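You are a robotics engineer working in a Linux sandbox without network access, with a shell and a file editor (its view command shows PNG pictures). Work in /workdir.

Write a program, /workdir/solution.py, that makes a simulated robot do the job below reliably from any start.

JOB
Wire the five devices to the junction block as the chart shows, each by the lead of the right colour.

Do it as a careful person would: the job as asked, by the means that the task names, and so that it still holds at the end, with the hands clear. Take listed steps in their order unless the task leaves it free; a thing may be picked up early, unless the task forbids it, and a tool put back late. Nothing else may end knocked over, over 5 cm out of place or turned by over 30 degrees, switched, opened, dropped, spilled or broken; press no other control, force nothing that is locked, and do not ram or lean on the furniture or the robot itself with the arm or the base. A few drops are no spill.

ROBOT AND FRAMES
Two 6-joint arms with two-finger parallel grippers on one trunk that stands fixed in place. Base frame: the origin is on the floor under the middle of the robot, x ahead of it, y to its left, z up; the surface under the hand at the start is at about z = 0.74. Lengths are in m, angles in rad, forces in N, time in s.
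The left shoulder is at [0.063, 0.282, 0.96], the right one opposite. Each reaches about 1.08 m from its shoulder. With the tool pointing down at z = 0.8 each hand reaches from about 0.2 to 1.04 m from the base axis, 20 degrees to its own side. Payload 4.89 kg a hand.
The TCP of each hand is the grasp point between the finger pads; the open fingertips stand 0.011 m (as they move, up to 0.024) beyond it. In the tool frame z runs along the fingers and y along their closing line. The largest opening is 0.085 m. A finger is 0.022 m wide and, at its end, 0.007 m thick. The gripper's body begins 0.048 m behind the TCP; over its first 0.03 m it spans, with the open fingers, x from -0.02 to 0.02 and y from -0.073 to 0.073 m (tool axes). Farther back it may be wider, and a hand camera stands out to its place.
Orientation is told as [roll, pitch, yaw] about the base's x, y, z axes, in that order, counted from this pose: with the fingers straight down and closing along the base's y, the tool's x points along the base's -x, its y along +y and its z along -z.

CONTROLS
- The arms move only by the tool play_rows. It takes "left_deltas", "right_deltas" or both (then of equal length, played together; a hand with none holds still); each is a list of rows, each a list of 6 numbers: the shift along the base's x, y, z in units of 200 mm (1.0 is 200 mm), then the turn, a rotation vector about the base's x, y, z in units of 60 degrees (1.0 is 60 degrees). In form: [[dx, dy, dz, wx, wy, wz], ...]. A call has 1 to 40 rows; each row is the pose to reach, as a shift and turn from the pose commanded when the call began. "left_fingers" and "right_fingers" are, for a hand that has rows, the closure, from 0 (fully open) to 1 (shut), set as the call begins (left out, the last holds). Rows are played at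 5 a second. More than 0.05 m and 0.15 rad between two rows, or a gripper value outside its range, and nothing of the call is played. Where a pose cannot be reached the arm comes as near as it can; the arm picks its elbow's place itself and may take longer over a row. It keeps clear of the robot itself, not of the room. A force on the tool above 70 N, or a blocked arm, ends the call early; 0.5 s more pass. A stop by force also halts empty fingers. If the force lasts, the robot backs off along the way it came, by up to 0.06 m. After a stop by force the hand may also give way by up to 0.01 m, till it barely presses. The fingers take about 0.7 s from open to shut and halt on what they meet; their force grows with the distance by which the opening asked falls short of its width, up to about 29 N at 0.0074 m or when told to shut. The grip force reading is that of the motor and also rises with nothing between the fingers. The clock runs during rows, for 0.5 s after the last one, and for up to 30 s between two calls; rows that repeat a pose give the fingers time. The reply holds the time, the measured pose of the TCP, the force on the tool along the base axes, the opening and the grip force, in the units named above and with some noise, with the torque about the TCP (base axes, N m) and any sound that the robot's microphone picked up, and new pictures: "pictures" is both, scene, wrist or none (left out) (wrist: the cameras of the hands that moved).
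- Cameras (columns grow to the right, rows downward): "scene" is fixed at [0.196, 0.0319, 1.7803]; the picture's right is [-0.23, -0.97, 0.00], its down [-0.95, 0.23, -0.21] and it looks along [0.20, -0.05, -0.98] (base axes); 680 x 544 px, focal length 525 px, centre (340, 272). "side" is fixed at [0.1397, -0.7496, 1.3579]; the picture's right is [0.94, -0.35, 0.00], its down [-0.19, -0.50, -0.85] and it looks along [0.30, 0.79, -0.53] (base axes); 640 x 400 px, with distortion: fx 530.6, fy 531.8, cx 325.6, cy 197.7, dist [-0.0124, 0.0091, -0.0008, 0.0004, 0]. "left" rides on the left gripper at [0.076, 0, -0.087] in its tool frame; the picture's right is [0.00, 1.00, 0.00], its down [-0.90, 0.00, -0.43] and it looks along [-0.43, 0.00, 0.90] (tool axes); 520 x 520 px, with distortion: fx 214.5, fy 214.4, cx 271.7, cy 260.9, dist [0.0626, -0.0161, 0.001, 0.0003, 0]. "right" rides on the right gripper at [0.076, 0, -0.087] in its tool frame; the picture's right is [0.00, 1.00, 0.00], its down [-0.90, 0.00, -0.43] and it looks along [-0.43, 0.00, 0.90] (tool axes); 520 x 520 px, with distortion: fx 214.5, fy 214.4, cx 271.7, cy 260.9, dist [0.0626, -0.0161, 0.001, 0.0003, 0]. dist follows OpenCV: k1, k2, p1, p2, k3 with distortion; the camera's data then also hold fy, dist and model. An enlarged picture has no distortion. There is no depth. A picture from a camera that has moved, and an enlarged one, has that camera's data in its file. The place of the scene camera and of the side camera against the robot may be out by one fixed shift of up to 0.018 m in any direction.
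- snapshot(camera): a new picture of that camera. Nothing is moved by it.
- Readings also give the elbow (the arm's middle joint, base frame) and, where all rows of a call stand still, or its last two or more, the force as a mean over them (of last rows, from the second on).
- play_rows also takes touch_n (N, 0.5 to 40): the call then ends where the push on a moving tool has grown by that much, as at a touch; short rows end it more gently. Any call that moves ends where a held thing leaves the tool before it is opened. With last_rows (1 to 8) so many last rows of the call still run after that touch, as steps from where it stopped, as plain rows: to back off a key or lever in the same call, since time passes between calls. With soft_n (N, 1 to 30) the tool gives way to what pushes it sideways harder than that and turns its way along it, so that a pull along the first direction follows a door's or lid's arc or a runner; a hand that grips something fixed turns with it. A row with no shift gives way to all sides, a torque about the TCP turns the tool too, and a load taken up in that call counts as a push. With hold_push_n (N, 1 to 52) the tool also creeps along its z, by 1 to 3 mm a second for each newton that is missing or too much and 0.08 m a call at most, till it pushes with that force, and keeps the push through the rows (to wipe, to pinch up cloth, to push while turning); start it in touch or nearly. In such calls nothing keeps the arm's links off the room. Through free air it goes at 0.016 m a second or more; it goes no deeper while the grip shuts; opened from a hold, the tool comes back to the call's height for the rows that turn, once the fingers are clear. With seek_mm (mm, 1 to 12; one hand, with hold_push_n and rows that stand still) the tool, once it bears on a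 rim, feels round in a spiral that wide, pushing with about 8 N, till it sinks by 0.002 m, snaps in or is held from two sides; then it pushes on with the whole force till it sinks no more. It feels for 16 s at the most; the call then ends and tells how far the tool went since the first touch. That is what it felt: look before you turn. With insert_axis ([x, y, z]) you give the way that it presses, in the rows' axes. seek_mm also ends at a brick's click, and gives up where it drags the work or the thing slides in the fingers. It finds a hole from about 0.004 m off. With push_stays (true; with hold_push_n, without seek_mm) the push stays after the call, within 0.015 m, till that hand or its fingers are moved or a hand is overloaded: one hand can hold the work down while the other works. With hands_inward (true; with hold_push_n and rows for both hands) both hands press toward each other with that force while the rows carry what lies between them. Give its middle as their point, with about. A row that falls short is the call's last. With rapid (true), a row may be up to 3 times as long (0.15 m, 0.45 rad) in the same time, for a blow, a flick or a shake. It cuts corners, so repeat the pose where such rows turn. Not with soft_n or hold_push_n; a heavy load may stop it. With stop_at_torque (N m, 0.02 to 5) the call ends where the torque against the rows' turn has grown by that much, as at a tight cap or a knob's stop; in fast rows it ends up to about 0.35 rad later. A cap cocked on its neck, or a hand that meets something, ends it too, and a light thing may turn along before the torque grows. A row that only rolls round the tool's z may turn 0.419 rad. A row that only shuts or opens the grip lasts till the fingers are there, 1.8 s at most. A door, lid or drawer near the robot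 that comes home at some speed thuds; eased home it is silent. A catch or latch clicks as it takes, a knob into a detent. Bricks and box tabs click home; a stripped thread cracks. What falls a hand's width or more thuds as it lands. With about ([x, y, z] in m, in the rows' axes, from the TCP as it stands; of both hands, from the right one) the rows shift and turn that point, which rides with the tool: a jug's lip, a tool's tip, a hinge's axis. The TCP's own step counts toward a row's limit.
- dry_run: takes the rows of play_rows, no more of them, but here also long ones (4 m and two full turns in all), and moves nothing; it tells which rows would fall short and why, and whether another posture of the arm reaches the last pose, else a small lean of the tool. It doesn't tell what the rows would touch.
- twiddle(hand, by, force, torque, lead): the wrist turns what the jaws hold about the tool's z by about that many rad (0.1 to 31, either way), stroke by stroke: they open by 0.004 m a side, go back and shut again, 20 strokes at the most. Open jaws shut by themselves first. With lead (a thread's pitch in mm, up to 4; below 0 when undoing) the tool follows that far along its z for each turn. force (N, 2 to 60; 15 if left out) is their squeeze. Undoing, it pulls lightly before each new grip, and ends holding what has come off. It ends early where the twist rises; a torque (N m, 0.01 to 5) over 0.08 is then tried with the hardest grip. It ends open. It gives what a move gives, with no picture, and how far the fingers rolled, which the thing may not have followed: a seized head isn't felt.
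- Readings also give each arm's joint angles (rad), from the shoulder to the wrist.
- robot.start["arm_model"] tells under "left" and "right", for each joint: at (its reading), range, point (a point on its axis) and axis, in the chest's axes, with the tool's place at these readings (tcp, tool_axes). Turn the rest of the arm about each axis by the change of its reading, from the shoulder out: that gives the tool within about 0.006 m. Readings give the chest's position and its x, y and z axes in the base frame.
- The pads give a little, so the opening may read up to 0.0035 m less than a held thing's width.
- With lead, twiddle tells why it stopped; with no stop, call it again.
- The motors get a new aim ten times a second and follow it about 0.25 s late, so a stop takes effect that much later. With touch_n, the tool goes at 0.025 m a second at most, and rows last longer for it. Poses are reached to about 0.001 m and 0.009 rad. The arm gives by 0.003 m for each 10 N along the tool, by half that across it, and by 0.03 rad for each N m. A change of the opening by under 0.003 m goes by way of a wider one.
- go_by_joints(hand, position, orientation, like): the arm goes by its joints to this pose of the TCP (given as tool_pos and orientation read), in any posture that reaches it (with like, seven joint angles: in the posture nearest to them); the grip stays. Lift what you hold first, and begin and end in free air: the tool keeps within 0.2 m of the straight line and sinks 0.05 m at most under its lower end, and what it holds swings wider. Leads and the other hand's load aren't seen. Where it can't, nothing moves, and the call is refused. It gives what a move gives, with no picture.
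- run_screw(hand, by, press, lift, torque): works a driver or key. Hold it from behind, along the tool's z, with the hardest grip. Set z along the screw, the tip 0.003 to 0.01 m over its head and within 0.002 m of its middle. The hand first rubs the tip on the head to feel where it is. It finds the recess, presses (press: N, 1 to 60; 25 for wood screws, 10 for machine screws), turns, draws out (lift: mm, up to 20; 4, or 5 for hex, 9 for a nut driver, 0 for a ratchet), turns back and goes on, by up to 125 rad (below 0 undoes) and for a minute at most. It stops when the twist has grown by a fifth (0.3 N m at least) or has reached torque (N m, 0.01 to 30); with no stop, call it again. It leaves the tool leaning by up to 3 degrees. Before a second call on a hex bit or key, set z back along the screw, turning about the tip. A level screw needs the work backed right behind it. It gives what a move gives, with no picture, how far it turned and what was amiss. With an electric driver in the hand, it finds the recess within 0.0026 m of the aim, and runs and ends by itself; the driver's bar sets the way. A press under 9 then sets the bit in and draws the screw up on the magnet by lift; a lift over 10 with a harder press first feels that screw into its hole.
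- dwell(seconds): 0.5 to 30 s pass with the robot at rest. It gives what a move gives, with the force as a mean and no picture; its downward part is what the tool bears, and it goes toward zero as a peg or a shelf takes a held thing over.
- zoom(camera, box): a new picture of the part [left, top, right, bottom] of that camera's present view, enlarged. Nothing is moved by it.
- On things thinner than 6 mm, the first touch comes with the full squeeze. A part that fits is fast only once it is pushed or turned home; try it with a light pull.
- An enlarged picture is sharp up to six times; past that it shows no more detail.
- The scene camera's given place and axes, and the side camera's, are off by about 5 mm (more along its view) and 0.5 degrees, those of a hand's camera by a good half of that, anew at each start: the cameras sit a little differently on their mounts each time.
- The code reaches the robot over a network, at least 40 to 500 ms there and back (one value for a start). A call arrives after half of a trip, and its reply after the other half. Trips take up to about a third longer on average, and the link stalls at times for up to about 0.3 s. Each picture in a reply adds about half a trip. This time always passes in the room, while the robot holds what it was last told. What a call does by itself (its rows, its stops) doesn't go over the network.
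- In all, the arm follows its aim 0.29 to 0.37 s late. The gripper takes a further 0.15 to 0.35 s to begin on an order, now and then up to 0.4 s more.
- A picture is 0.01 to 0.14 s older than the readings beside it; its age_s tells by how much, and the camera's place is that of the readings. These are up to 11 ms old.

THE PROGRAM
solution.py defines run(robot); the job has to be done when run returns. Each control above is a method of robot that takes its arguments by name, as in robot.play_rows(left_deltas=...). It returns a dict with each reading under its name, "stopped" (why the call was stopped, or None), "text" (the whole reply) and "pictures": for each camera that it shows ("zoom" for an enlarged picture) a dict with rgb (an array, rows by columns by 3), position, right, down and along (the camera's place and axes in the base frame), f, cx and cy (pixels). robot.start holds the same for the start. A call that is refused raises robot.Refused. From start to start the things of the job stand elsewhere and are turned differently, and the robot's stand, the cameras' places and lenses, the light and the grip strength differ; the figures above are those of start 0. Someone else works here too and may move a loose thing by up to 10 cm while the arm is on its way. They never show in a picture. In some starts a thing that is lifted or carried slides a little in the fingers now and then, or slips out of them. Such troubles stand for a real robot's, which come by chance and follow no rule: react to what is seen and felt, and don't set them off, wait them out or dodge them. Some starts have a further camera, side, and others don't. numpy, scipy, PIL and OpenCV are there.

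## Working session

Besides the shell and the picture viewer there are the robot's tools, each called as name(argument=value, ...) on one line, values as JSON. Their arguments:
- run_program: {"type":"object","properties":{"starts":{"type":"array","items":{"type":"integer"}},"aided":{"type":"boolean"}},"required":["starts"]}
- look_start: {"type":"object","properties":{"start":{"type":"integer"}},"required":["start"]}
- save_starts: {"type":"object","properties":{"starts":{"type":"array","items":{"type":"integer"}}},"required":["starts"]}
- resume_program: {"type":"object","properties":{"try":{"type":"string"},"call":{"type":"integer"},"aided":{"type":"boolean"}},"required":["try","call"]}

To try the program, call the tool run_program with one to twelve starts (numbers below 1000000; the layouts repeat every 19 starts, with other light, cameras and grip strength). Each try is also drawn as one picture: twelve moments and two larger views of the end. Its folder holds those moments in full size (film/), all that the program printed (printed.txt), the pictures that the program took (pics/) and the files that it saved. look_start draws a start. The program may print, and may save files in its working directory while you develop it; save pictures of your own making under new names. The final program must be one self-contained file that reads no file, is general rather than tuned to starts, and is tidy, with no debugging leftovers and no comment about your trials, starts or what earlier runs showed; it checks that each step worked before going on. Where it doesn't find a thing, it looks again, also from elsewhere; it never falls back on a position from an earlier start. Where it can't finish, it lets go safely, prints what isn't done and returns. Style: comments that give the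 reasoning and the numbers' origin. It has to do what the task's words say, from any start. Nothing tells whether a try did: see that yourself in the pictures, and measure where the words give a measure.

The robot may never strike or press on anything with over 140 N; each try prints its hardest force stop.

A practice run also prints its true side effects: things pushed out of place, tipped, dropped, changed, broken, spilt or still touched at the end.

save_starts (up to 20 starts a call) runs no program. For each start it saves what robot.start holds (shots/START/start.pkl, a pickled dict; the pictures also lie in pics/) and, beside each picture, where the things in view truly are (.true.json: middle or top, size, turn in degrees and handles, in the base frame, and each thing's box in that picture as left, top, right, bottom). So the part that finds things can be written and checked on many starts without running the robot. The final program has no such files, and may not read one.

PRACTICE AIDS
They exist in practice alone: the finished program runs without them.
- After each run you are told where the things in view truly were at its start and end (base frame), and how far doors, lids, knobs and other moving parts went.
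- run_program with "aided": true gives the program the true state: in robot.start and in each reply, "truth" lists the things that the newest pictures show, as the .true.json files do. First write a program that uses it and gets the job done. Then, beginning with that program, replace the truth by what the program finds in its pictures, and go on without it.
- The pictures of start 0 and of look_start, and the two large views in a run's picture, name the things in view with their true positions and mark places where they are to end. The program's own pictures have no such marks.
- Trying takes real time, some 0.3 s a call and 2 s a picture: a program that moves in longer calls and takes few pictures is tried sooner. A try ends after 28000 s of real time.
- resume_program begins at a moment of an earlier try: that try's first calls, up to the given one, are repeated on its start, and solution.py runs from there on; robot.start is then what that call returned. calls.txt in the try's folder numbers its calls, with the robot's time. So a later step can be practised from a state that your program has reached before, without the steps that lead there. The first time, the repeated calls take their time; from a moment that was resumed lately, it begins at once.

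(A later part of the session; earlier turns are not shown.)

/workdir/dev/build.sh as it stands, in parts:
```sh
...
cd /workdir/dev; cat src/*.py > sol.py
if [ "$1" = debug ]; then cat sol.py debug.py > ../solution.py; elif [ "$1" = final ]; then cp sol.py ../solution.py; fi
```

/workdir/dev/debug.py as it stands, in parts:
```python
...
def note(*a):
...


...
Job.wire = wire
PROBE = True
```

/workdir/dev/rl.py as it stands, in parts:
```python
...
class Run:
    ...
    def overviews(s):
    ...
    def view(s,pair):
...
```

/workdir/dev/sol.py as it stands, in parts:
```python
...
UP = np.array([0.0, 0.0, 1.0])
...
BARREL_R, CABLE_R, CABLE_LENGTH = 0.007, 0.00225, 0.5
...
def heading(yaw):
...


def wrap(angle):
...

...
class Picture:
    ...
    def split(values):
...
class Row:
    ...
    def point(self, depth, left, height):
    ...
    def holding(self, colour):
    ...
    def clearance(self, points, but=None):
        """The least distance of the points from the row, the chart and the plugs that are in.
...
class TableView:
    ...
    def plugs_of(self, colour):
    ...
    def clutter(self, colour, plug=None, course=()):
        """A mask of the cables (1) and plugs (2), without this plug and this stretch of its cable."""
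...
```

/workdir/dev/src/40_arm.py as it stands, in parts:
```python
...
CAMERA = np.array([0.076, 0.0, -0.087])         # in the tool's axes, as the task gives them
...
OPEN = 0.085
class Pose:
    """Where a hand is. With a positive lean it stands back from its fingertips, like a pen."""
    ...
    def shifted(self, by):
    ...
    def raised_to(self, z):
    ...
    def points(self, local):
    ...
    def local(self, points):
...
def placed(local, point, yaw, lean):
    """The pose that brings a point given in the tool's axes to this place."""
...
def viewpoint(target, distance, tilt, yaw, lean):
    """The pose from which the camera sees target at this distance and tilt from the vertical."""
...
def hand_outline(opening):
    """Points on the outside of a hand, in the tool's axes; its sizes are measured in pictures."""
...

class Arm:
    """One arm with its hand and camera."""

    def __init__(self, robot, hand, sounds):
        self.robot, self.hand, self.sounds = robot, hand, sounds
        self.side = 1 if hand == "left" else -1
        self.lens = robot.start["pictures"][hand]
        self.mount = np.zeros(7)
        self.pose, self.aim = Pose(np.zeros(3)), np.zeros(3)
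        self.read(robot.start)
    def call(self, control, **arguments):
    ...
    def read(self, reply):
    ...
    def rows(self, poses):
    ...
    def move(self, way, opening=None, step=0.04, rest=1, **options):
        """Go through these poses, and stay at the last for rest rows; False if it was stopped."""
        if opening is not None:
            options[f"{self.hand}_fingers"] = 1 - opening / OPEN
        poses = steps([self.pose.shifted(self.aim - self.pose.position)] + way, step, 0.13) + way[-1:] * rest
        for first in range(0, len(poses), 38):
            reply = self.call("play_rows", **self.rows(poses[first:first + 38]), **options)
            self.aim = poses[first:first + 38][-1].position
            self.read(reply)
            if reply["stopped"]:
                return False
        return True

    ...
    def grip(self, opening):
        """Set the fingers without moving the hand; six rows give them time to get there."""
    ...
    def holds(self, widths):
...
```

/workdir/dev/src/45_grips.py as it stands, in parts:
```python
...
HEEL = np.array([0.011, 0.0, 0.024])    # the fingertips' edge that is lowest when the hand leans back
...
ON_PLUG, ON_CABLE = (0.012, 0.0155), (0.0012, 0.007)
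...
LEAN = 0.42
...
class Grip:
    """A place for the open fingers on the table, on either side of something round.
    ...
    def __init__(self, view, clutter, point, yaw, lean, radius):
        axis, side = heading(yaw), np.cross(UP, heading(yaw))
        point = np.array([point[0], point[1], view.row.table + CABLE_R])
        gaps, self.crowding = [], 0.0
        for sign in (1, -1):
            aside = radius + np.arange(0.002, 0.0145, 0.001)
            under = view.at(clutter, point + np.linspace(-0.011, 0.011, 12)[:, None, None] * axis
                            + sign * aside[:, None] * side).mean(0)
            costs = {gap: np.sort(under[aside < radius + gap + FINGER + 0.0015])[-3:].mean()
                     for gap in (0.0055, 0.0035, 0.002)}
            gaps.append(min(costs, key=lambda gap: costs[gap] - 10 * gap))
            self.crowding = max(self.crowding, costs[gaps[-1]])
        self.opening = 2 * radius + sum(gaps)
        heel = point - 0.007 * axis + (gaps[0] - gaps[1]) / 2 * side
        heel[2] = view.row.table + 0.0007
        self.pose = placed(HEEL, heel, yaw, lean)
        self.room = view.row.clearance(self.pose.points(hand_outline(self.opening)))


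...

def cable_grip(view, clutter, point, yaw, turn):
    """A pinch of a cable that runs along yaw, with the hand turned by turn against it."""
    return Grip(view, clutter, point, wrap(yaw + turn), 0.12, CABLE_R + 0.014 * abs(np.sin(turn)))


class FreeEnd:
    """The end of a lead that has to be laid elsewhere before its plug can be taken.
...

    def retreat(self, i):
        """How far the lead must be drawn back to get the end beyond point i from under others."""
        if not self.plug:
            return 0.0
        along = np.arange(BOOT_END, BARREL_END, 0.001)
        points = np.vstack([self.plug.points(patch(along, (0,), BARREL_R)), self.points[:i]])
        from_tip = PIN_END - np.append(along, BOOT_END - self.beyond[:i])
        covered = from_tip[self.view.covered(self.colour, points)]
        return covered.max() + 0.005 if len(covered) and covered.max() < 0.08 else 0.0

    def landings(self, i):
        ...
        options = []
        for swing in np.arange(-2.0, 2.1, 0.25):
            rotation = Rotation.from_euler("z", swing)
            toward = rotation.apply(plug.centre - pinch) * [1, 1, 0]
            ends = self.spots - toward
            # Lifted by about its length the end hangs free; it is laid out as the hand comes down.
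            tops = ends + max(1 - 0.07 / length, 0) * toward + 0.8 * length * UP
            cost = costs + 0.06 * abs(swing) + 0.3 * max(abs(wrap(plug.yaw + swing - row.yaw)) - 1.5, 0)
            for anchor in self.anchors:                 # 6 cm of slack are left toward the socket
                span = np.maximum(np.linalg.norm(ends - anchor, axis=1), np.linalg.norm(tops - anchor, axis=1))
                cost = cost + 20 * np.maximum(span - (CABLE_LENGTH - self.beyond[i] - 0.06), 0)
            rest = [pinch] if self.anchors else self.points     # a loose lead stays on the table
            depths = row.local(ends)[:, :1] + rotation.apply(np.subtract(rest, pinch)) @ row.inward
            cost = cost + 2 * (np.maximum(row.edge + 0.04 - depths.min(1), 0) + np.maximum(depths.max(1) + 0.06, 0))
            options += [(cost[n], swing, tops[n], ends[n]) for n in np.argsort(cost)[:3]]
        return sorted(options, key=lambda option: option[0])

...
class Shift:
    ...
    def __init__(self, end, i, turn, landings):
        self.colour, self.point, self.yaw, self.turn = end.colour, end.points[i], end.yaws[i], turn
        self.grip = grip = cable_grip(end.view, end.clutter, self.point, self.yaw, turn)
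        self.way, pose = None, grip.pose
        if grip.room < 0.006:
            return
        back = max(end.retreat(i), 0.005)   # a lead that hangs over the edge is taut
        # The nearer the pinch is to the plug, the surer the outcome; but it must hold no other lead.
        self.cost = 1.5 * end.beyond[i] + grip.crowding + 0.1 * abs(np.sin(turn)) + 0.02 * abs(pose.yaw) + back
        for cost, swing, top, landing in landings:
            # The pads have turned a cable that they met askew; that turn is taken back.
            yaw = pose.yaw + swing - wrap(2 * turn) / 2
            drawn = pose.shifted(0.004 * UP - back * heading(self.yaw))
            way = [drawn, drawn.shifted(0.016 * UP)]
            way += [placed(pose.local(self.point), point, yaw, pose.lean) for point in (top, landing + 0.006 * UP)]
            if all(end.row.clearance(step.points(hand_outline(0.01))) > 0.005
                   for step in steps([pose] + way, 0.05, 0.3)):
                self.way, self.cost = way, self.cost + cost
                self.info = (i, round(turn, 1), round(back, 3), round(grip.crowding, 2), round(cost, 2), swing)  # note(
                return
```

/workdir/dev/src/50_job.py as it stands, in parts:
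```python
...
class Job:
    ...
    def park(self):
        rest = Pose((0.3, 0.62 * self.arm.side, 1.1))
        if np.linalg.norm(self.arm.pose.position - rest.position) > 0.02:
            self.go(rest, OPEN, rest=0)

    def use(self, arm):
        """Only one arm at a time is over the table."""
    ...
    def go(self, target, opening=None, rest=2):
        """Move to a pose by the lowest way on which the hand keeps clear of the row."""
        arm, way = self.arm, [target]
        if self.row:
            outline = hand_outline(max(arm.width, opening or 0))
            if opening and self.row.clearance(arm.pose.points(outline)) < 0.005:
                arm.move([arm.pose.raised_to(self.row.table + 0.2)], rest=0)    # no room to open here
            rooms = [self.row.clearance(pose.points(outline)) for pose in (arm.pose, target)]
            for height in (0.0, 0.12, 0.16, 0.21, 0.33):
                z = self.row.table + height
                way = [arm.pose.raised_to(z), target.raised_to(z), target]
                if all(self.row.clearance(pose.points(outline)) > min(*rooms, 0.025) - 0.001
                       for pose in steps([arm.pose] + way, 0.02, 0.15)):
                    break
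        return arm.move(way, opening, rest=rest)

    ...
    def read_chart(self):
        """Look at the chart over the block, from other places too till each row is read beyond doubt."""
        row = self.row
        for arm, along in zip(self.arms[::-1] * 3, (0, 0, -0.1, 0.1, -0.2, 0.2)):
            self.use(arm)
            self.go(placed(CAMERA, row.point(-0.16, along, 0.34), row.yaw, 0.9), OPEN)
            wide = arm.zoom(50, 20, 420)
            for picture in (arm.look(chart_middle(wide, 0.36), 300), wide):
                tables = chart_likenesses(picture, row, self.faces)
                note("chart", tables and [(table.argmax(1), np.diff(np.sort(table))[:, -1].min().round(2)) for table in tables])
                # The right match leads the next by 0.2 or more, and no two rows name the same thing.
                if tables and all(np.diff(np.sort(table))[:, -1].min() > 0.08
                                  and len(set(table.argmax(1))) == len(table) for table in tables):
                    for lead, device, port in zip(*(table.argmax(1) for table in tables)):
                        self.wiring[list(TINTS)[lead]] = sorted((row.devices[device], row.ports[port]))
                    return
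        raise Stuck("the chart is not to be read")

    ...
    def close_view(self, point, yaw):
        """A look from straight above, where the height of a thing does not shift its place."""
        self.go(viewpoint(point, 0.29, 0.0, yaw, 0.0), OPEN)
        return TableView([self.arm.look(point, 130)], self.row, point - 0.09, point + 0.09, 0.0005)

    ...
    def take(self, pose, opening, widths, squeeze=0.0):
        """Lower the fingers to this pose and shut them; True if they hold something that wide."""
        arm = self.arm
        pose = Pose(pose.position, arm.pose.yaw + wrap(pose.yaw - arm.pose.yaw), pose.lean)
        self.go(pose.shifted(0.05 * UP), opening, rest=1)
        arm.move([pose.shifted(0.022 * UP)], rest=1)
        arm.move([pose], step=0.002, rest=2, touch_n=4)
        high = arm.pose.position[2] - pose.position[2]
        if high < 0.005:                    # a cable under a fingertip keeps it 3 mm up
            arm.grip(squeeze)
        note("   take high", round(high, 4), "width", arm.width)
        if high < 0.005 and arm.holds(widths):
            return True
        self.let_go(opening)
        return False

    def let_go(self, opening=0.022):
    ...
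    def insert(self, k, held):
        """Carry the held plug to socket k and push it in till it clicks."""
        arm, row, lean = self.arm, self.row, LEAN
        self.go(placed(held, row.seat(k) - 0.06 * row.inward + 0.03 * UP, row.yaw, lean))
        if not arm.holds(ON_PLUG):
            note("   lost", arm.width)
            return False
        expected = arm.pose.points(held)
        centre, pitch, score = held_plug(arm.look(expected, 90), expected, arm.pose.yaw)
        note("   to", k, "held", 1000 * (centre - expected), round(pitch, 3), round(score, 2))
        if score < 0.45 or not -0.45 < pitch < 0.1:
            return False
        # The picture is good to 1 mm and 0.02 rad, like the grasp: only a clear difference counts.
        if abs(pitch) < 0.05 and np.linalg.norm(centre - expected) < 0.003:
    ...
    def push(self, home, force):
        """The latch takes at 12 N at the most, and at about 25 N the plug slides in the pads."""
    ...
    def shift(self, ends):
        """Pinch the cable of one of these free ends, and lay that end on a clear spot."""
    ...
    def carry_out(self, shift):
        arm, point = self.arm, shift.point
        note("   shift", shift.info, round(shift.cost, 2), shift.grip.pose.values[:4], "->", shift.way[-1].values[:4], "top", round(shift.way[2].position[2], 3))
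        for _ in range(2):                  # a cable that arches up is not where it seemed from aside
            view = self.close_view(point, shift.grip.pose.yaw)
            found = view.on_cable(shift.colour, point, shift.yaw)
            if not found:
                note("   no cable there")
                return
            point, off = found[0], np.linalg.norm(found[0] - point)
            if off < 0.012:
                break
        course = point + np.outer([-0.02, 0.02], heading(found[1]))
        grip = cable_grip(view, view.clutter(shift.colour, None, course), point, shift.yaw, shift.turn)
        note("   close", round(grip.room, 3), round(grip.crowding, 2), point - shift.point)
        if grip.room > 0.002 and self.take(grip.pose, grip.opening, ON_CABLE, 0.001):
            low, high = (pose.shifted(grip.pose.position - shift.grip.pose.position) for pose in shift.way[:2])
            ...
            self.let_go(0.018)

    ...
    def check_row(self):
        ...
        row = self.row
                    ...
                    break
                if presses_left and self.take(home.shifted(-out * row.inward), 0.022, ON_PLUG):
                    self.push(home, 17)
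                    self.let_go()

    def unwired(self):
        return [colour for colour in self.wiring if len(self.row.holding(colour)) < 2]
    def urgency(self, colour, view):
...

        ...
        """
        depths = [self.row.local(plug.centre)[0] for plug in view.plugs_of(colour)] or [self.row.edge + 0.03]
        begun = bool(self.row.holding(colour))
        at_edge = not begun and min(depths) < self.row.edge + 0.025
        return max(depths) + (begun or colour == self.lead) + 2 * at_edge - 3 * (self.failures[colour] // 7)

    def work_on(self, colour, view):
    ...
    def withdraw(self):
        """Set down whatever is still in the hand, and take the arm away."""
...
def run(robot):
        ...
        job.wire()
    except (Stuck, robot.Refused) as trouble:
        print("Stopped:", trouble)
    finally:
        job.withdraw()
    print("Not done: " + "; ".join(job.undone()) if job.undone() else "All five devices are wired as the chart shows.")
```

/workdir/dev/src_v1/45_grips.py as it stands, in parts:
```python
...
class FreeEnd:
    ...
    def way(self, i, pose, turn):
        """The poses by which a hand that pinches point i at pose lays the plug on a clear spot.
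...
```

```bash
cd /workdir/dev && cp -r src src_v3 && python3 - <<'EOF'
def sub(f,*pairs):
    s=open(f).read()
    for a,b in pairs:
        assert s.count(a)==1,(f,a,s.count(a))
        s=s.replace(a,b)
    open(f,'w').write(s)

sub('src/40_arm.py',
('''        """Go through these poses, and stay at the last for rest rows; False if it was stopped."""''',
 '''        """Go through these poses and stay at the last for rest rows; False if the hand didn't get there."""'''),
('''            reply = self.call("play_rows", **self.rows(poses[first:first + 38]), **options)
            self.aim = poses[first:first + 38][-1].position
            self.read(reply)
            if reply["stopped"]:
                return False
''','''            part = poses[first:first + 38]
            reply = self.call("play_rows", **self.rows(part), **options)
            self.aim = part[-1].position
            self.read(reply)
            if (reply["stopped"] or np.linalg.norm(self.pose.position - part[-1].position) > 0.012
                    or (self.pose.turn * part[-1].turn.inv()).magnitude() > 0.05):
                note("      short", self.pose.values, part[-1].values) if not reply["stopped"] else 0
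                return False
'''),
('''class Arm:
''','''def cramped(points, yaw, lean):
    """How far a hand that is down at these points would bring its wrist too near to a shoulder.

    The wrist is 0.26 m up the tool's axis; the wedge that it can't enter is mapped by dry runs.
    """
    wrists = np.asarray(points) - 0.26 * np.sin(lean) * heading(yaw)
    return np.maximum(np.minimum(np.abs(wrists[..., 1]) + 0.02, 0.335) - wrists[..., 0], 0)


class Arm:
'''))

sub('src/45_grips.py',
('''        heel = point - 0.007 * axis + (gaps[0] - gaps[1]) / 2 * side
        heel[2] = view.row.table + 0.0007
        self.pose = placed(HEEL, heel, yaw, lean)
''','''        heel = point - 0.007 * np.sign(lean) * axis + (gaps[0] - gaps[1]) / 2 * side
        heel[2] = view.row.table + 0.0007
        self.pose = placed(HEEL * [np.sign(lean), 1, 1], heel, yaw, lean)
'''),
('''def cable_grip(view, clutter, point, yaw, turn):
    """A pinch of a cable that runs along yaw, with the hand turned by turn against it."""
    return Grip(view, clutter, point, wrap(yaw + turn), 0.12, CABLE_R + 0.014 * abs(np.sin(turn)))
''','''def cable_grip(view, clutter, point, yaw, turn, lean):
    """A pinch of a cable that runs along yaw, with the hand turned by turn against it."""
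    return Grip(view, clutter, point, wrap(yaw + turn), lean, CABLE_R + 0.014 * abs(np.sin(turn)))
'''),
('''    def retreat(self, i):''','''    def course(self):
        """The lead up to its bend at least. What is out of sight of that half runs straight on."""
        unseen = max(CABLE_LENGTH / 2 - self.beyond[-1], 0)
        return np.vstack([self.plug.centre, self.points, self.points[-1] - unseen * heading(self.yaws[-1])])

    def retreat(self, i):'''),
('''            for anchor in self.anchors: ''','''            cost = cost + 10 * (cramped(self.spots, plug.yaw + swing, LEAN) + cramped(ends, 0, 0.05))
            for anchor in self.anchors: '''),
('''            rest = [pinch] if self.anchors else self.points     # a loose lead stays on the table
''','''            rest = [pinch] if self.anchors else self.course()   # a loose lead stays on the table
'''),
('''        self.grip = grip = cable_grip(end.view, end.clutter, self.point, self.yaw, turn)
        self.way, pose = None, grip.pose
''','''        # A nearly upright hand pinches best, but near a shoulder it has to lean away from that.
        lean = -0.3 * np.sign(np.cos(self.yaw + turn)) if cramped(self.point, self.yaw + turn, 0.12) else 0.12
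        self.grip = grip = cable_grip(end.view, end.clutter, self.point, self.yaw, turn, lean)
        self.way, pose = None, grip.pose
'''),
('''        self.cost = 1.5 * end.beyond[i] + grip.crowding + 0.1 * abs(np.sin(turn)) + 0.02 * abs(pose.yaw) + back
''','''        self.cost = (1.5 * end.beyond[i] + grip.crowding + back + 0.1 * abs(np.sin(turn)) + 0.02 * abs(pose.yaw)
                     + 0.5 * abs(lean) + 10 * cramped(self.point, pose.yaw, lean))
'''),
('''self.info = (i, round(turn, 1), round(back, 3), round(grip.crowding, 2), round(cost, 2), swing)''',
 '''self.info = [round(float(x), 3) for x in (i, turn, lean, back, grip.crowding, cost, swing)]'''))

sub('src/50_job.py',
('''        rest = Pose((0.3, 0.62 * self.arm.side, 1.1))''','''        rest = Pose((0.33, 0.5 * self.arm.side, 1.12))'''),
('''            outline = hand_outline(max(arm.width, opening or 0))
            if opening and self.row.clearance(arm.pose.points(outline)) < 0.005:
                arm.move([arm.pose.raised_to(self.row.table + 0.2)], rest=0)    # no room to open here
            rooms = [self.row.clearance(pose.points(outline)) for pose in (arm.pose, target)]
''','''            # The fingers move while the hand does, so the wider opening counts all the way.
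            outline = hand_outline(max(arm.width, opening or 0))
            if opening and self.row.clearance(arm.pose.points(outline)) < 0.005:
                arm.move([arm.pose.raised_to(self.row.table + 0.2)], rest=0)
            if opening and self.row.clearance(target.points(outline)) < 0.025:
                arm.grip(opening)
                outline = hand_outline(opening)
            rooms = [self.row.clearance(pose.points(outline)) for pose in (arm.pose, target)]
'''),
('''> min(*rooms, 0.025) - 0.001''','''> 0.8 * min(*rooms, 0.03)'''),
('''        for arm, along in zip(self.arms[::-1] * 3, (0, 0, -0.1, 0.1, -0.2, 0.2)):
            self.use(arm)
            self.go(placed(CAMERA, row.point(-0.16, along, 0.34), row.yaw, 0.9), OPEN)
''','''        for arm, along in zip(self.arms[::-1] * 3, (0, 0, -0.06, 0.06, -0.12, 0.12)):
            self.use(arm)
            self.go(placed(CAMERA, row.point(-0.14, along, 0.36), row.yaw - 2 * along, 0.85), OPEN)
'''),
('''.min() > 0.08
''','''.min() > 0.12
'''),
('''        self.go(viewpoint(point, 0.29, 0.0, yaw, 0.0), OPEN)
''','''        most = 0.6 if point[0] < 0.36 else np.pi        # near the robot the hand must be beyond its camera
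        self.go(viewpoint(point, 0.29, 0.0, np.clip(yaw, -most, most), 0.0), OPEN)
'''),
('''        self.go(pose.shifted(0.05 * UP), opening, rest=1)
        arm.move([pose.shifted(0.022 * UP)], rest=1)
''','''        if not (self.go(pose.shifted(0.05 * UP), opening, rest=1) and arm.move([pose.shifted(0.022 * UP)])):
            return False
'''),
('''        self.go(placed(held, row.seat(k) - 0.06 * row.inward + 0.03 * UP, row.yaw, lean))
        if not arm.holds(ON_PLUG):
''','''        there = self.go(placed(held, row.seat(k) - 0.06 * row.inward + 0.03 * UP, row.yaw, lean))
        if not there or not arm.holds(ON_PLUG):
'''),
('''        grip = cable_grip(view, view.clutter(shift.colour, None, course), point, shift.yaw, shift.turn)
''','''        grip = cable_grip(view, view.clutter(shift.colour, None, course), point, shift.yaw, shift.turn,
                          shift.grip.pose.lean)
'''),
('''                if presses_left and self.take(home.shifted(-out * row.inward), 0.022, ON_PLUG):
                    self.push(home, 17)
                    self.let_go()
''','''                if presses_left and self.take(home.shifted(-out * row.inward), 0.022, ON_PLUG):
                    self.push(home, 17)
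                    self.let_go()
                    seat = min(out, seat + 0.001)           # if the press doesn't move it, it was home
'''),
('''        depths = [self.row.local(plug.centre)[0] for plug in view.plugs_of(colour)] or [self.row.edge + 0.03]
        begun = bool(self.row.holding(colour))
        at_edge = not begun and min(depths) < self.row.edge + 0.025
        return max(depths) + (begun or colour == self.lead) + 2 * at_edge - 3 * (self.failures[colour] // 7)
''','''        row, plugs = self.row, view.plugs_of(colour)
        urgency = max((row.local(plug.centre)[0] for plug in plugs), default=row.edge + 0.03)
        if row.holding(colour):
            urgency += 1
        elif plugs:
            outermost = min(row.local(FreeEnd(view, colour, plug).course())[:, 0].min() for plug in plugs)
            note("     outermost", colour, round(outermost - row.edge, 3))
            if outermost < row.edge + 0.015:
                urgency = 2 - outermost
        return urgency + 0.5 * (colour == self.lead) - 3 * (self.failures[colour] // 7)
'''),
('''    except (Stuck, robot.Refused) as trouble:
        print("Stopped:", trouble)
    finally:
        job.withdraw()
''','''    except (Stuck, robot.Refused) as trouble:
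        print("Stopped:", trouble)
    finally:
        job.withdraw()
'''))
sub('debug.py',('PROBE = True','PROBE = False'))
EOF
./build.sh debug; cat > t_risk.py <<'EOF'
from rl import *
for d in sorted(sum((glob.glob('../runs/'+a+'_*') for a in sys.argv[1:]),[])):
    R=Run(d.split('/')[-1]);ov=R.overviews()
    if not ov: continue
    R.row.edge=-0.347;v=R.view(ov[0])
    print(d[-2:],R.row.centre[:2],{c:[round(float(R.row.local(sol.FreeEnd(v,c,p).course())[:,0].min()-R.row.edge),3) for p in v.plugs_of(c)] for c in sol.TINTS})
EOF
python3 t_risk.py 015 013
```

```text
t0 [ 0.6095 -0.06  ] {'yellow': [0.25, 0.259], 'blue': [0.214, 0.214], 'red': [0.036, 0.037], 'green': [0.072, 0.079], 'white': [0.136, 0.129]}
t1 [ 0.5595 -0.0096] {'yellow': [0.272, 0.271], 'blue': [0.101, 0.103], 'red': [0.035, 0.036], 'green': [0.126, 0.126], 'white': [0.095, 0.095]}
t2 [ 0.5593 -0.01  ] {'yellow': [0.125, 0.125], 'blue': [0.127, 0.127], 'red': [0.007, 0.042], 'green': [0.023, 0.024], 'white': [0.243, 0.243]}
t3 [ 0.5593 -0.0104] {'yellow': [0.186, 0.186], 'blue': [0.094, 0.091], 'red': [0.053, 0.091], 'green': [0.114, 0.113], 'white': [0.208, 0.214]}
t6 [ 0.6594 -0.0096] {'yellow': [0.178, 0.178], 'blue': [0.103, 0.102], 'red': [-0.026, -0.033], 'green': [0.061, 0.096], 'white': [0.212, 0.212]}
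t8 [ 0.5592 -0.0096] {'yellow': [0.137, 0.137], 'blue': [0.068, 0.068], 'red': [0.063, 0.064], 'green': [0.15, 0.123], 'white': [0.237, 0.254]}
42 [ 0.5595 -0.0101] {'yellow': [0.203, 0.203], 'blue': [-0.02, -0.056], 'red': [-0.065, -0.021], 'green': [0.105, 0.107], 'white': [0.226, 0.219]}
43 [ 0.5597 -0.01  ] {'yellow': [0.174, 0.175], 'blue': [0.113, 0.128], 'red': [0.047, 0.078], 'green': [0.124, 0.125], 'white': [0.255, 0.255]}
45 [ 0.6592 -0.0105] {'yellow': [0.253, 0.258], 'blue': [0.167, 0.171], 'red': [0.045, 0.05], 'green': [0.119, 0.12], 'white': [0.172, 0.181]}
47 [ 0.6097 -0.1098] {'yellow': [0.167, 0.167], 'blue': [0.137, 0.14], 'red': [-0.08, -0.064], 'green': [0.087, 0.088], 'white': [0.075, 0.075]}
48 [0.6597 0.0903] {'yellow': [0.246, 0.249], 'blue': [0.072, 0.077], 'red': [0.04, 0.04], 'green': [0.111, 0.112], 'white': [0.146, 0.146]}
49 [ 0.5593 -0.0101] {'yellow': [0.257, 0.257], 'blue': [0.061, 0.06], 'red': [0.143, 0.151], 'green': [0.041, 0.041], 'white': [0.211, 0.211]}
51 [ 0.6097 -0.1099] {'yellow': [0.253, 0.256], 'blue': [0.107, 0.107], 'red': [-0.051, -0.028], 'green': [0.119, 0.118], 'white': [0.207, 0.206]}
52 [ 0.5593 -0.0096] {'yellow': [0.191, 0.191], 'blue': [0.119, 0.123], 'red': [0.113, 0.121], 'green': [0.015, 0.055], 'white': [0.254, 0.27]}
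53 [ 0.5595 -0.0099] {'yellow': [0.237, 0.244], 'blue': [0.106, 0.106], 'red': [-0.037, 0.014], 'green': [0.079, 0.079], 'white': [0.165, 0.165]}
54 [ 0.6096 -0.0094] {'yellow': [], 'blue': [0.105, 0.11], 'red': [0.052, 0.055], 'green': [0.178, 0.182], 'white': [0.204, 0.211]}
55 [ 0.5595 -0.0594] {'yellow': [0.271, 0.267], 'blue': [0.169, 0.169], 'red': [0.063, 0.078], 'green': [0.148, 0.152], 'white': [0.238, 0.244]}
```

run_program(starts=[57,58,59,60,61,63,65,68,69,70,72,75], aided=true)

```text
start 57: the program ran to its end; ended at 1039 s after 470 calls; force stops 0; side effects: none; picture: runs/017_start57/film.png
truly, at the start (base frame, m): yellow lead middle [0.569, 0.233, 0.743]; yellow plug middle [0.511, 0.107, 0.747], turned 101.0 degrees; yellow plug middle [0.549, 0.085, 0.747], turned 1.0 degrees; blue lead middle [0.504, -0.249, 0.745]; blue plug middle [0.489, -0.105, 0.747], turned -8.0 degrees; blue plug middle [0.536, -0.112, 0.747], turned -126.0 degrees; red lead middle [0.332, 0.068, 0.743]; red plug middle [0.297, -0.074, 0.747], turned 99.0 degrees; red plug middle [0.341, -0.078, 0.747], turned 136.0 degrees; green lead middle [0.425, 0.148, 0.743]; green plug middle [0.332, 0.036, 0.747], turned -66.0 degrees; green plug middle [0.369, 0.014, 0.747], turned 23.0 degrees; white lead middle [0.431, -0.213, 0.743]; white plug middle [0.392, -0.071, 0.747], turned 172.0 degrees; white plug middle [0.422, -0.072, 0.747], turned 76.0 degrees; wiring chart middle [0.838, 0.008, 0.873], turned -90.0 degrees
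truly, at the end (base frame, m): yellow lead middle [0.472, 0.159, 0.758]; yellow plug middle [0.595, 0.023, 0.78], turned -98.0 degrees; yellow plug middle [0.595, 0.31, 0.78], turned 95.0 degrees; blue lead middle [0.497, 0.071, 0.763]; blue plug middle [0.595, 0.22, 0.78], turned 93.0 degrees; blue plug middle [0.594, -0.076, 0.779], turned 171.0 degrees; red lead middle [0.47, -0.011, 0.758]; red plug middle [0.595, -0.142, 0.78], turned 114.0 degrees; red plug middle [0.594, 0.13, 0.779], turned 113.0 degrees; green lead middle [0.484, -0.065, 0.757]; green plug middle [0.595, -0.26, 0.78], turned 96.0 degrees; green plug middle [0.555, 0.159, 0.747], turned -34.0 degrees; white lead middle [0.467, -0.234, 0.757]; white plug middle [0.595, -0.11, 0.78], turned -63.0 degrees; white plug middle [0.595, -0.36, 0.78], turned -98.0 degrees
Not done: the green lead has 1 of its 2 plugs in

start 58: the program ran to its end; ended at 1261 s after 559 calls; force stops 0; side effects: none; picture: runs/017_start58/film.png
truly, at the start (base frame, m): yellow lead middle [0.513, 0.248, 0.743]; yellow plug middle [0.49, 0.103, 0.747], turned 127.0 degrees; yellow plug middle [0.534, 0.103, 0.747], turned 41.0 degrees; blue lead middle [0.383, -0.292, 0.745]; blue plug middle [0.313, -0.157, 0.748], turned -56.0 degrees; blue plug middle [0.373, -0.151, 0.748], turned -114.0 degrees; red lead middle [0.281, 0.188, 0.743]; red plug middle [0.247, 0.042, 0.747], turned 68.0 degrees; red plug middle [0.298, 0.047, 0.747], turned 35.0 degrees; green lead middle [0.359, 0.265, 0.745]; green plug middle [0.343, 0.119, 0.747], turned -171.0 degrees; green plug middle [0.389, 0.131, 0.748], turned -10.0 degrees; white lead middle [0.387, -0.205, 0.743]; white plug middle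 [0.46, -0.078, 0.747], turned 96.0 degrees; white plug middle [0.494, -0.107, 0.747], turned 19.0 degrees; wiring chart middle [0.785, -0.106, 0.873], turned -92.0 degrees
truly, at the end (base frame, m): yellow lead middle [0.398, 0.117, 0.752]; yellow plug middle [0.545, 0.073, 0.78], turned 130.0 degrees; yellow plug middle [0.507, 0.089, 0.747], turned -80.0 degrees; blue lead middle [0.457, 0.106, 0.768]; blue plug middle [0.545, 0.27, 0.78], turned -80.0 degrees; blue plug middle [0.545, -0.027, 0.779], turned 67.0 degrees; red lead middle [0.419, 0.044, 0.759]; red plug middle [0.545, -0.092, 0.78], turned 126.0 degrees; red plug middle [0.545, 0.18, 0.78], turned -76.0 degrees; green lead middle [0.476, -0.072, 0.768]; green plug middle [0.545, 0.04, 0.78], turned 90.0 degrees; green plug middle [0.545, -0.21, 0.78], turned 87.0 degrees; white lead middle [0.418, -0.188, 0.755]; white plug middle [0.545, -0.06, 0.78], turned 64.0 degrees; white plug middle [0.545, -0.31, 0.78], turned 75.0 degrees
Not done: the yellow lead has 1 of its 2 plugs in

start 59: the program ran to its end; ended at 2940 s after 1063 calls; force stops 0; side effects: none; picture: runs/017_start59/film.png
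truly, at the start (base frame, m): yellow lead middle [0.406, 0.22, 0.743]; yellow plug middle [0.459, 0.084, 0.747], turned 157.0 degrees; yellow plug middle [0.497, 0.105, 0.747], turned 71.0 degrees; blue lead middle [0.367, -0.343, 0.743]; blue plug middle [0.347, -0.198, 0.747], turned 21.0 degrees; blue plug middle [0.392, -0.199, 0.747], turned 51.0 degrees; red lead middle [0.248, 0.237, 0.744]; red plug middle [0.238, 0.091, 0.747], turned 179.0 degrees; red plug middle [0.279, 0.095, 0.747], turned -175.0 degrees; green lead middle [0.294, 0.235, 0.743]; green plug middle [0.323, 0.088, 0.747], turned 103.0 degrees; green plug middle [0.362, 0.11, 0.747], turned 41.0 degrees; white lead middle [0.484, -0.19, 0.743]; white plug middle [0.47, -0.045, 0.747], turned 137.0 degrees; white plug middle [0.514, -0.047, 0.747], turned 29.0 degrees; wiring chart middle [0.786, -0.007, 0.873], turned -87.0 degrees
truly, at the end (base frame, m): yellow lead middle [0.479, 0.175, 0.769]; yellow plug middle [0.545, 0.072, 0.78], turned 90.0 degrees; yellow plug middle [0.544, 0.359, 0.78], turned 98.0 degrees; blue lead middle [0.305, -0.005, 0.732]; blue plug middle [0.188, 0.02, 0.563], turned -35.0 degrees; blue plug middle [0.544, -0.026, 0.78], turned 99.0 degrees; red lead middle [0.412, 0.019, 0.752]; red plug middle [0.503, -0.16, 0.747], turned -158.0 degrees; red plug middle [0.545, 0.18, 0.779], turned 98.0 degrees; green lead middle [0.421, -0.057, 0.767]; green plug middle [0.544, -0.209, 0.78], turned -98.0 degrees; green plug middle [0.545, 0.039, 0.78], turned -151.0 degrees; white lead middle [0.381, -0.067, 0.757]; white plug middle [0.545, -0.059, 0.779], turned 73.0 degrees; white plug middle [0.455, -0.143, 0.751], turned 70.0 degrees
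Not done: the blue lead has 1 of its 2 plugs in; the red lead has 1 of its 2 plugs in; the white lead has 1 of its 2 plugs in

start 60: the program ran to its end; ended at 631 s after 280 calls; force stops 0; side effects: none; picture: runs/017_start60/film.png
truly, at the start (base frame, m): yellow lead middle [0.435, 0.133, 0.743]; yellow plug middle [0.433, -0.013, 0.747], turned 130.0 degrees; yellow plug middle [0.477, -0.007, 0.747], turned 54.0 degrees; blue lead middle [0.341, -0.169, 0.743]; blue plug middle [0.303, -0.029, 0.747], turned 29.0 degrees; blue plug middle [0.347, -0.024, 0.747], turned 59.0 degrees; red lead middle [0.296, 0.289, 0.744]; red plug middle [0.266, 0.138, 0.747], turned 79.0 degrees; red plug middle [0.312, 0.156, 0.748], turned -163.0 degrees; green lead middle [0.36, 0.223, 0.744]; green plug middle [0.367, 0.084, 0.747], turned 27.0 degrees; green plug middle [0.386, 0.078, 0.747], turned 6.0 degrees; white lead middle [0.488, -0.285, 0.743]; white plug middle [0.42, -0.156, 0.747], turned 159.0 degrees; white plug middle [0.461, -0.141, 0.747], turned 51.0 degrees; wiring chart middle [0.765, 0.039, 0.873], turned -93.0 degrees
truly, at the end (base frame, m): yellow lead middle [0.422, 0.216, 0.758]; yellow plug middle [0.545, 0.073, 0.78], turned -94.0 degrees; yellow plug middle [0.545, 0.36, 0.78], turned -143.0 degrees; blue lead middle [0.429, 0.097, 0.763]; blue plug middle [0.545, 0.27, 0.78], turned 83.0 degrees; blue plug middle [0.545, -0.027, 0.78], turned 88.0 degrees; red lead middle [0.421, 0.056, 0.759]; red plug middle [0.545, -0.092, 0.78], turned -102.0 degrees; red plug middle [0.545, 0.18, 0.78], turned -95.0 degrees; green lead middle [0.418, -0.071, 0.76]; green plug middle [0.545, -0.21, 0.78], turned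 -102.0 degrees; green plug middle [0.545, 0.04, 0.78], turned -96.0 degrees; white lead middle [0.416, -0.184, 0.758]; white plug middle [0.545, -0.06, 0.78], turned -88.0 degrees; white plug middle [0.545, -0.31, 0.78], turned -69.0 degrees
All five devices are wired as the chart shows.

start 61: the program ran to its end; ended at 1404 s after 552 calls; force stops 0; side effects: none; picture: runs/017_start61/film.png
truly, at the start (base frame, m): yellow lead middle [0.443, 0.246, 0.743]; yellow plug middle [0.419, 0.102, 0.747], turned 126.0 degrees; yellow plug middle [0.463, 0.101, 0.747], turned 40.0 degrees; blue lead middle [0.244, -0.122, 0.742]; blue plug middle [0.299, 0.013, 0.747], turned -26.0 degrees; blue plug middle [0.336, -0.009, 0.747], turned -26.0 degrees; red lead middle [0.225, 0.315, 0.739]; red plug middle [0.264, 0.177, 0.747], turned -151.0 degrees; red plug middle [0.309, 0.192, 0.747], turned -156.0 degrees; green lead middle [0.353, 0.265, 0.743]; green plug middle [0.317, 0.123, 0.747], turned 73.0 degrees; green plug middle [0.36, 0.119, 0.747], turned 49.0 degrees; white lead middle [0.498, -0.299, 0.743]; white plug middle [0.431, -0.172, 0.747], turned -177.0 degrees; white plug middle [0.47, -0.154, 0.747], turned 42.0 degrees; wiring chart middle [0.77, -0.038, 0.873], turned -86.0 degrees
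truly, at the end (base frame, m): yellow lead middle [0.482, 0.197, 0.777]; yellow plug middle [0.545, 0.072, 0.78], turned 92.0 degrees; yellow plug middle [0.544, 0.359, 0.78], turned 92.0 degrees; blue lead middle [0.426, 0.114, 0.763]; blue plug middle [0.545, 0.269, 0.78], turned -68.0 degrees; blue plug middle [0.545, -0.026, 0.78], turned -88.0 degrees; red lead middle [0.402, 0.155, 0.761]; red plug middle [0.536, 0.191, 0.747], turned -74.0 degrees; red plug middle [0.544, 0.18, 0.779], turned -89.0 degrees; green lead middle [0.416, -0.085, 0.758]; green plug middle [0.545, -0.21, 0.78], turned 119.0 degrees; green plug middle [0.545, 0.039, 0.78], turned 96.0 degrees; white lead middle [0.417, -0.181, 0.758]; white plug middle [0.545, -0.06, 0.78], turned 57.0 degrees; white plug middle [0.545, -0.31, 0.78], turned -41.0 degrees
Not done: the red lead has 1 of its 2 plugs in

start 63: the program ran to its end; ended at 744 s after 321 calls; force stops 0; side effects: none; picture: runs/017_start63/film.png
truly, at the start (base frame, m): yellow lead middle [0.523, 0.185, 0.743]; yellow plug middle [0.528, 0.036, 0.747], turned 159.0 degrees; yellow plug middle [0.567, 0.056, 0.747], turned 58.0 degrees; blue lead middle [0.446, -0.279, 0.743]; blue plug middle [0.436, -0.134, 0.747], turned 17.0 degrees; blue plug middle [0.48, -0.138, 0.747], turned 47.0 degrees; red lead middle [0.311, 0.17, 0.734]; red plug middle [0.352, 0.03, 0.747], turned -153.0 degrees; red plug middle [0.391, 0.05, 0.747], turned -153.0 degrees; green lead middle [0.428, 0.308, 0.743]; green plug middle [0.454, 0.165, 0.747], turned 137.0 degrees; green plug middle [0.496, 0.179, 0.747], turned 81.0 degrees; white lead middle [0.563, -0.326, 0.743]; white plug middle [0.565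, -0.18, 0.747], turned 131.0 degrees; white plug middle [0.608, -0.187, 0.747], turned 23.0 degrees
truly, at the end (base frame, m): yellow lead middle [0.544, 0.216, 0.759]; yellow plug middle [0.644, 0.073, 0.779], turned 105.0 degrees; yellow plug middle [0.645, 0.36, 0.78], turned 91.0 degrees; blue lead middle [0.534, 0.093, 0.759]; blue plug middle [0.645, 0.27, 0.78], turned -86.0 degrees; blue plug middle [0.645, -0.027, 0.78], turned 50.0 degrees; red lead middle [0.573, 0.108, 0.762]; red plug middle [0.645, -0.092, 0.78], turned -98.0 degrees; red plug middle [0.645, 0.18, 0.78], turned -91.0 degrees; green lead middle [0.521, -0.063, 0.769]; green plug middle [0.645, -0.21, 0.78], turned 98.0 degrees; green plug middle [0.645, 0.039, 0.78], turned 94.0 degrees; white lead middle [0.524, -0.157, 0.759]; white plug middle [0.645, -0.059, 0.78], turned 69.0 degrees; white plug middle [0.645, -0.31, 0.78], turned 85.0 degrees
All five devices are wired as the chart shows.

start 65: the program ran to its end; ended at 886 s after 399 calls; force stops 0; side effects: none; picture: runs/017_start65/film.png
truly, at the start (base frame, m): yellow lead middle [0.41, 0.121, 0.746]; yellow plug middle [0.436, -0.02, 0.747], turned 163.0 degrees; yellow plug middle [0.478, -0.006, 0.747], turned 37.0 degrees; blue lead middle [0.309, -0.249, 0.743]; blue plug middle [0.291, -0.104, 0.747], turned 20.0 degrees; blue plug middle [0.335, -0.105, 0.747], turned 50.0 degrees; red lead middle [0.313, 0.121, 0.743]; red plug middle [0.286, -0.004, 0.747], turned 61.0 degrees; red plug middle [0.324, -0.026, 0.747], turned 120.0 degrees; green lead middle [0.422, 0.282, 0.743]; green plug middle [0.334, 0.165, 0.747], turned 57.0 degrees; green plug middle [0.373,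 0.144, 0.747], turned 25.0 degrees; white lead middle [0.516, -0.257, 0.743]; white plug middle [0.449, -0.139, 0.747], turned -166.0 degrees; white plug middle [0.483, -0.112, 0.747], turned 57.0 degrees; wiring chart middle [0.758, 0.031, 0.873], turned -89.0 degrees
truly, at the end (base frame, m): yellow lead middle [0.418, 0.208, 0.757]; yellow plug middle [0.545, 0.073, 0.78], turned 98.0 degrees; yellow plug middle [0.544, 0.359, 0.78], turned 96.0 degrees; blue lead middle [0.43, 0.097, 0.764]; blue plug middle [0.545, -0.026, 0.78], turned 95.0 degrees; blue plug middle [0.545, 0.27, 0.78], turned -90.0 degrees; red lead middle [0.425, 0.043, 0.763]; red plug middle [0.545, -0.092, 0.78], turned 93.0 degrees; red plug middle [0.545, 0.18, 0.78], turned 92.0 degrees; green lead middle [0.43, -0.055, 0.776]; green plug middle [0.545, -0.21, 0.78], turned 91.0 degrees; green plug middle [0.545, 0.039, 0.78], turned 96.0 degrees; white lead middle [0.418, -0.173, 0.757]; white plug middle [0.545, -0.06, 0.78], turned 22.0 degrees; white plug middle [0.545, -0.31, 0.78], turned -55.0 degrees
All five devices are wired as the chart shows.

start 68: the program ran to its end; ended at 1210 s after 454 calls; force stops 0; side effects: none; picture: runs/017_start68/film.png
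truly, at the start (base frame, m): yellow lead middle [0.495, 0.202, 0.743]; yellow plug middle [0.479, 0.059, 0.747], turned 44.0 degrees; yellow plug middle [0.513, 0.056, 0.747], turned 49.0 degrees; blue lead middle [0.301, -0.162, 0.743]; blue plug middle [0.273, -0.019, 0.747], turned 24.0 degrees; blue plug middle [0.317, -0.017, 0.747], turned 54.0 degrees; red lead middle [0.421, 0.121, 0.743]; red plug middle [0.355, -0.012, 0.747], turned 49.0 degrees; red plug middle [0.399, -0.02, 0.747], turned 74.0 degrees; green lead middle [0.301, 0.242, 0.743]; green plug middle [0.321, 0.097, 0.747], turned 134.0 degrees; green plug middle [0.363, 0.11, 0.747], turned 63.0 degrees; white lead middle [0.451, -0.338, 0.743]; white plug middle [0.426, -0.195, 0.747], turned 141.0 degrees; white plug middle [0.469, -0.194, 0.747], turned 33.0 degrees; wiring chart middle [0.763, -0.026, 0.873], turned -90.0 degrees
truly, at the end (base frame, m): yellow lead middle [0.443, 0.177, 0.763]; yellow plug middle [0.545, 0.073, 0.779], turned 174.0 degrees; yellow plug middle [0.545, 0.36, 0.78], turned 92.0 degrees; blue lead middle [0.424, 0.121, 0.76]; blue plug middle [0.545, 0.27, 0.779], turned -52.0 degrees; blue plug middle [0.545, -0.026, 0.78], turned -83.0 degrees; red lead middle [0.437, 0.032, 0.764]; red plug middle [0.545, -0.092, 0.78], turned -91.0 degrees; red plug middle [0.545, 0.18, 0.78], turned 91.0 degrees; green lead middle [0.427, -0.051, 0.759]; green plug middle [0.545, -0.21, 0.78], turned -92.0 degrees; green plug middle [0.545, 0.04, 0.779], turned -93.0 degrees; white lead middle [0.416, -0.183, 0.76]; white plug middle [0.545, -0.06, 0.78], turned 122.0 degrees; white plug middle [0.545, -0.31, 0.78], turned 87.0 degrees
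All five devices are wired as the chart shows.

start 69: the program ran to its end; ended at 940 s after 336 calls; force stops 0; side effects: none; picture: runs/017_start69/film.png
truly, at the start (base frame, m): yellow lead middle [0.558, 0.266, 0.743]; yellow plug middle [0.501, 0.131, 0.747], turned 113.0 degrees; yellow plug middle [0.543, 0.12, 0.747], turned 27.0 degrees; blue lead middle [0.37, -0.167, 0.743]; blue plug middle [0.383, -0.024, 0.747], turned 8.0 degrees; blue plug middle [0.426, -0.032, 0.747], turned 83.0 degrees; red lead middle [0.309, 0.257, 0.744]; red plug middle [0.291, 0.112, 0.747], turned 5.0 degrees; red plug middle [0.333, 0.113, 0.747], turned 5.0 degrees; green lead middle [0.338, 0.295, 0.745]; green plug middle [0.414, 0.17, 0.747], turned 37.0 degrees; green plug middle [0.444, 0.197, 0.747], turned 43.0 degrees; white lead middle [0.375, -0.232, 0.745]; white plug middle [0.445, -0.104, 0.747], turned 152.0 degrees; white plug middle [0.467, -0.122, 0.747], turned 142.0 degrees; wiring chart middle [0.828, 0.097, 0.873], turned -91.0 degrees
truly, at the end (base frame, m): yellow lead middle [0.472, 0.216, 0.756]; yellow plug middle [0.595, 0.073, 0.78], turned 167.0 degrees; yellow plug middle [0.595, 0.36, 0.78], turned 95.0 degrees; blue lead middle [0.474, 0.121, 0.759]; blue plug middle [0.594, 0.27, 0.779], turned -64.0 degrees; blue plug middle [0.595, -0.026, 0.78], turned 54.0 degrees; red lead middle [0.469, 0.046, 0.757]; red plug middle [0.595, -0.092, 0.78], turned 95.0 degrees; red plug middle [0.595, 0.18, 0.78], turned -96.0 degrees; green lead middle [0.495, -0.142, 0.759]; green plug middle [0.594, -0.211, 0.78], turned -34.0 degrees; green plug middle [0.594, 0.039, 0.78], turned 95.0 degrees; white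 lead middle [0.467, -0.181, 0.758]; white plug middle [0.595, -0.06, 0.78], turned 88.0 degrees; white plug middle [0.595, -0.31, 0.78], turned 87.0 degrees
All five devices are wired as the chart shows.

start 70: the program ran to its end; ended at 1533 s after 612 calls; force stops 0; side effects: none; picture: runs/017_start70/film.png
truly, at the start (base frame, m): yellow lead middle [0.565, 0.049, 0.743]; yellow plug middle [0.517, -0.089, 0.747], turned 116.0 degrees; yellow plug middle [0.56, -0.097, 0.747], turned 30.0 degrees; blue lead middle [0.397, -0.275, 0.743]; blue plug middle [0.376, -0.131, 0.747], turned 21.0 degrees; blue plug middle [0.421, -0.132, 0.747], turned 51.0 degrees; red lead middle [0.266, 0.122, 0.736]; red plug middle [0.308, -0.018, 0.747], turned -152.0 degrees; red plug middle [0.347, 0.002, 0.747], turned -153.0 degrees; green lead middle [0.414, 0.192, 0.743]; green plug middle [0.407, 0.046, 0.747], turned 126.0 degrees; green plug middle [0.451, 0.051, 0.747], turned 53.0 degrees; white lead middle [0.516, -0.356, 0.743]; white plug middle [0.533, -0.211, 0.747], turned 125.0 degrees; white plug middle [0.575, -0.222, 0.747], turned 17.0 degrees; wiring chart middle [0.82, -0.206, 0.873], turned -95.0 degrees
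truly, at the end (base frame, m): yellow lead middle [0.497, 0.119, 0.766]; yellow plug middle [0.594, -0.026, 0.78], turned 99.0 degrees; yellow plug middle [0.595, 0.26, 0.78], turned -91.0 degrees; blue lead middle [0.48, -0.001, 0.761]; blue plug middle [0.594, 0.17, 0.78], turned -56.0 degrees; blue plug middle [0.594, -0.126, 0.78], turned 58.0 degrees; red lead middle [0.473, -0.044, 0.763]; red plug middle [0.595, -0.192, 0.78], turned -90.0 degrees; red plug middle [0.594, 0.08, 0.779], turned -93.0 degrees; green lead middle [0.466, -0.186, 0.758]; green plug middle [0.595, -0.31, 0.78], turned 141.0 degrees; green plug middle [0.595, -0.06, 0.78], turned 92.0 degrees; white lead middle [0.468, -0.278, 0.757]; white plug middle [0.595, -0.159, 0.78], turned -64.0 degrees; white plug middle [0.595, -0.41, 0.78], turned 85.0 degrees
All five devices are wired as the chart shows.

start 72: the program ran to its end; ended at 1059 s after 436 calls; force stops 0; side effects: none; picture: runs/017_start72/film.png
truly, at the start (base frame, m): yellow lead middle [0.504, 0.173, 0.743]; yellow plug middle [0.45, 0.04, 0.747], turned 121.0 degrees; yellow plug middle [0.492, 0.026, 0.747], turned 6.0 degrees; blue lead middle [0.346, -0.319, 0.743]; blue plug middle [0.326, -0.175, 0.747], turned 21.0 degrees; blue plug middle [0.37, -0.175, 0.747], turned 51.0 degrees; red lead middle [0.242, 0.33, 0.743]; red plug middle [0.266, 0.186, 0.747], turned -172.0 degrees; red plug middle [0.307, 0.199, 0.747], turned -174.0 degrees; green lead middle [0.327, 0.224, 0.743]; green plug middle [0.342, 0.076, 0.747], turned 151.0 degrees; green plug middle [0.378, 0.101, 0.747], turned 80.0 degrees; white lead middle [0.407, -0.195, 0.743]; white plug middle [0.381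, -0.05, 0.747], turned 155.0 degrees; white plug middle [0.425, -0.053, 0.747], turned 13.0 degrees; wiring chart middle [0.79, -0.004, 0.873], turned -92.0 degrees
truly, at the end (base frame, m): yellow lead middle [0.451, 0.212, 0.767]; yellow plug middle [0.545, 0.073, 0.78], turned 101.0 degrees; yellow plug middle [0.545, 0.359, 0.78], turned -87.0 degrees; blue lead middle [0.454, 0.073, 0.776]; blue plug middle [0.545, 0.27, 0.78], turned -88.0 degrees; blue plug middle [0.545, -0.027, 0.78], turned 85.0 degrees; red lead middle [0.435, 0.082, 0.76]; red plug middle [0.545, -0.093, 0.779], turned -101.0 degrees; red plug middle [0.545, 0.18, 0.78], turned 91.0 degrees; green lead middle [0.438, -0.057, 0.767]; green plug middle [0.545, -0.21, 0.78], turned 90.0 degrees; green plug middle [0.545, 0.039, 0.78], turned -99.0 degrees; white lead middle [0.417, -0.183, 0.762]; white plug middle [0.544, -0.06, 0.779], turned 33.0 degrees; white plug middle [0.545, -0.31, 0.78], turned -86.0 degrees
All five devices are wired as the chart shows.

start 75: the program ran to its end; ended at 2323 s after 781 calls; force stops 0; side effects: none; picture: runs/017_start75/film.png
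truly, at the start (base frame, m): yellow lead middle [0.428, 0.247, 0.743]; yellow plug middle [0.47, 0.107, 0.747], turned 147.0 degrees; yellow plug middle [0.509, 0.126, 0.747], turned 69.0 degrees; blue lead middle [0.412, -0.146, 0.743]; blue plug middle [0.447, -0.049, 0.747], turned 41.0 degrees; blue plug middle [0.489, -0.034, 0.747], turned 62.0 degrees; red lead middle [0.333, 0.217, 0.745]; red plug middle [0.255, 0.091, 0.747], turned 152.0 degrees; red plug middle [0.327, 0.069, 0.747], turned 180.0 degrees; green lead middle [0.307, 0.065, 0.743]; green plug middle [0.268, -0.076, 0.747], turned 129.0 degrees; green plug middle [0.312, -0.08, 0.747], turned 45.0 degrees; white lead middle [0.453, -0.327, 0.743]; white plug middle [0.405, -0.189, 0.747], turned 168.0 degrees; white plug middle [0.447, -0.181, 0.747], turned 44.0 degrees; wiring chart middle [0.806, -0.049, 0.873], turned -89.0 degrees
truly, at the end (base frame, m): yellow lead middle [0.423, 0.154, 0.757]; yellow plug middle [0.545, 0.022, 0.78], turned -97.0 degrees; yellow plug middle [0.545, 0.31, 0.78], turned 144.0 degrees; blue lead middle [0.431, 0.087, 0.761]; blue plug middle [0.545, 0.22, 0.78], turned -87.0 degrees; blue plug middle [0.545, -0.076, 0.78], turned -77.0 degrees; red lead middle [0.418, -0.004, 0.763]; red plug middle [0.545, -0.142, 0.78], turned -91.0 degrees; red plug middle [0.543, 0.13, 0.781], turned -89.0 degrees; green lead middle [0.415, -0.134, 0.76]; green plug middle [0.545, -0.26, 0.78], turned -94.0 degrees; green plug middle [0.545, -0.011, 0.78], turned -125.0 degrees; white lead middle [0.416, -0.235, 0.758]; white plug middle [0.545, -0.11, 0.78], turned -86.0 degrees; white plug middle [0.545, -0.36, 0.78], turned -83.0 degrees
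All five devices are wired as the chart shows.
```

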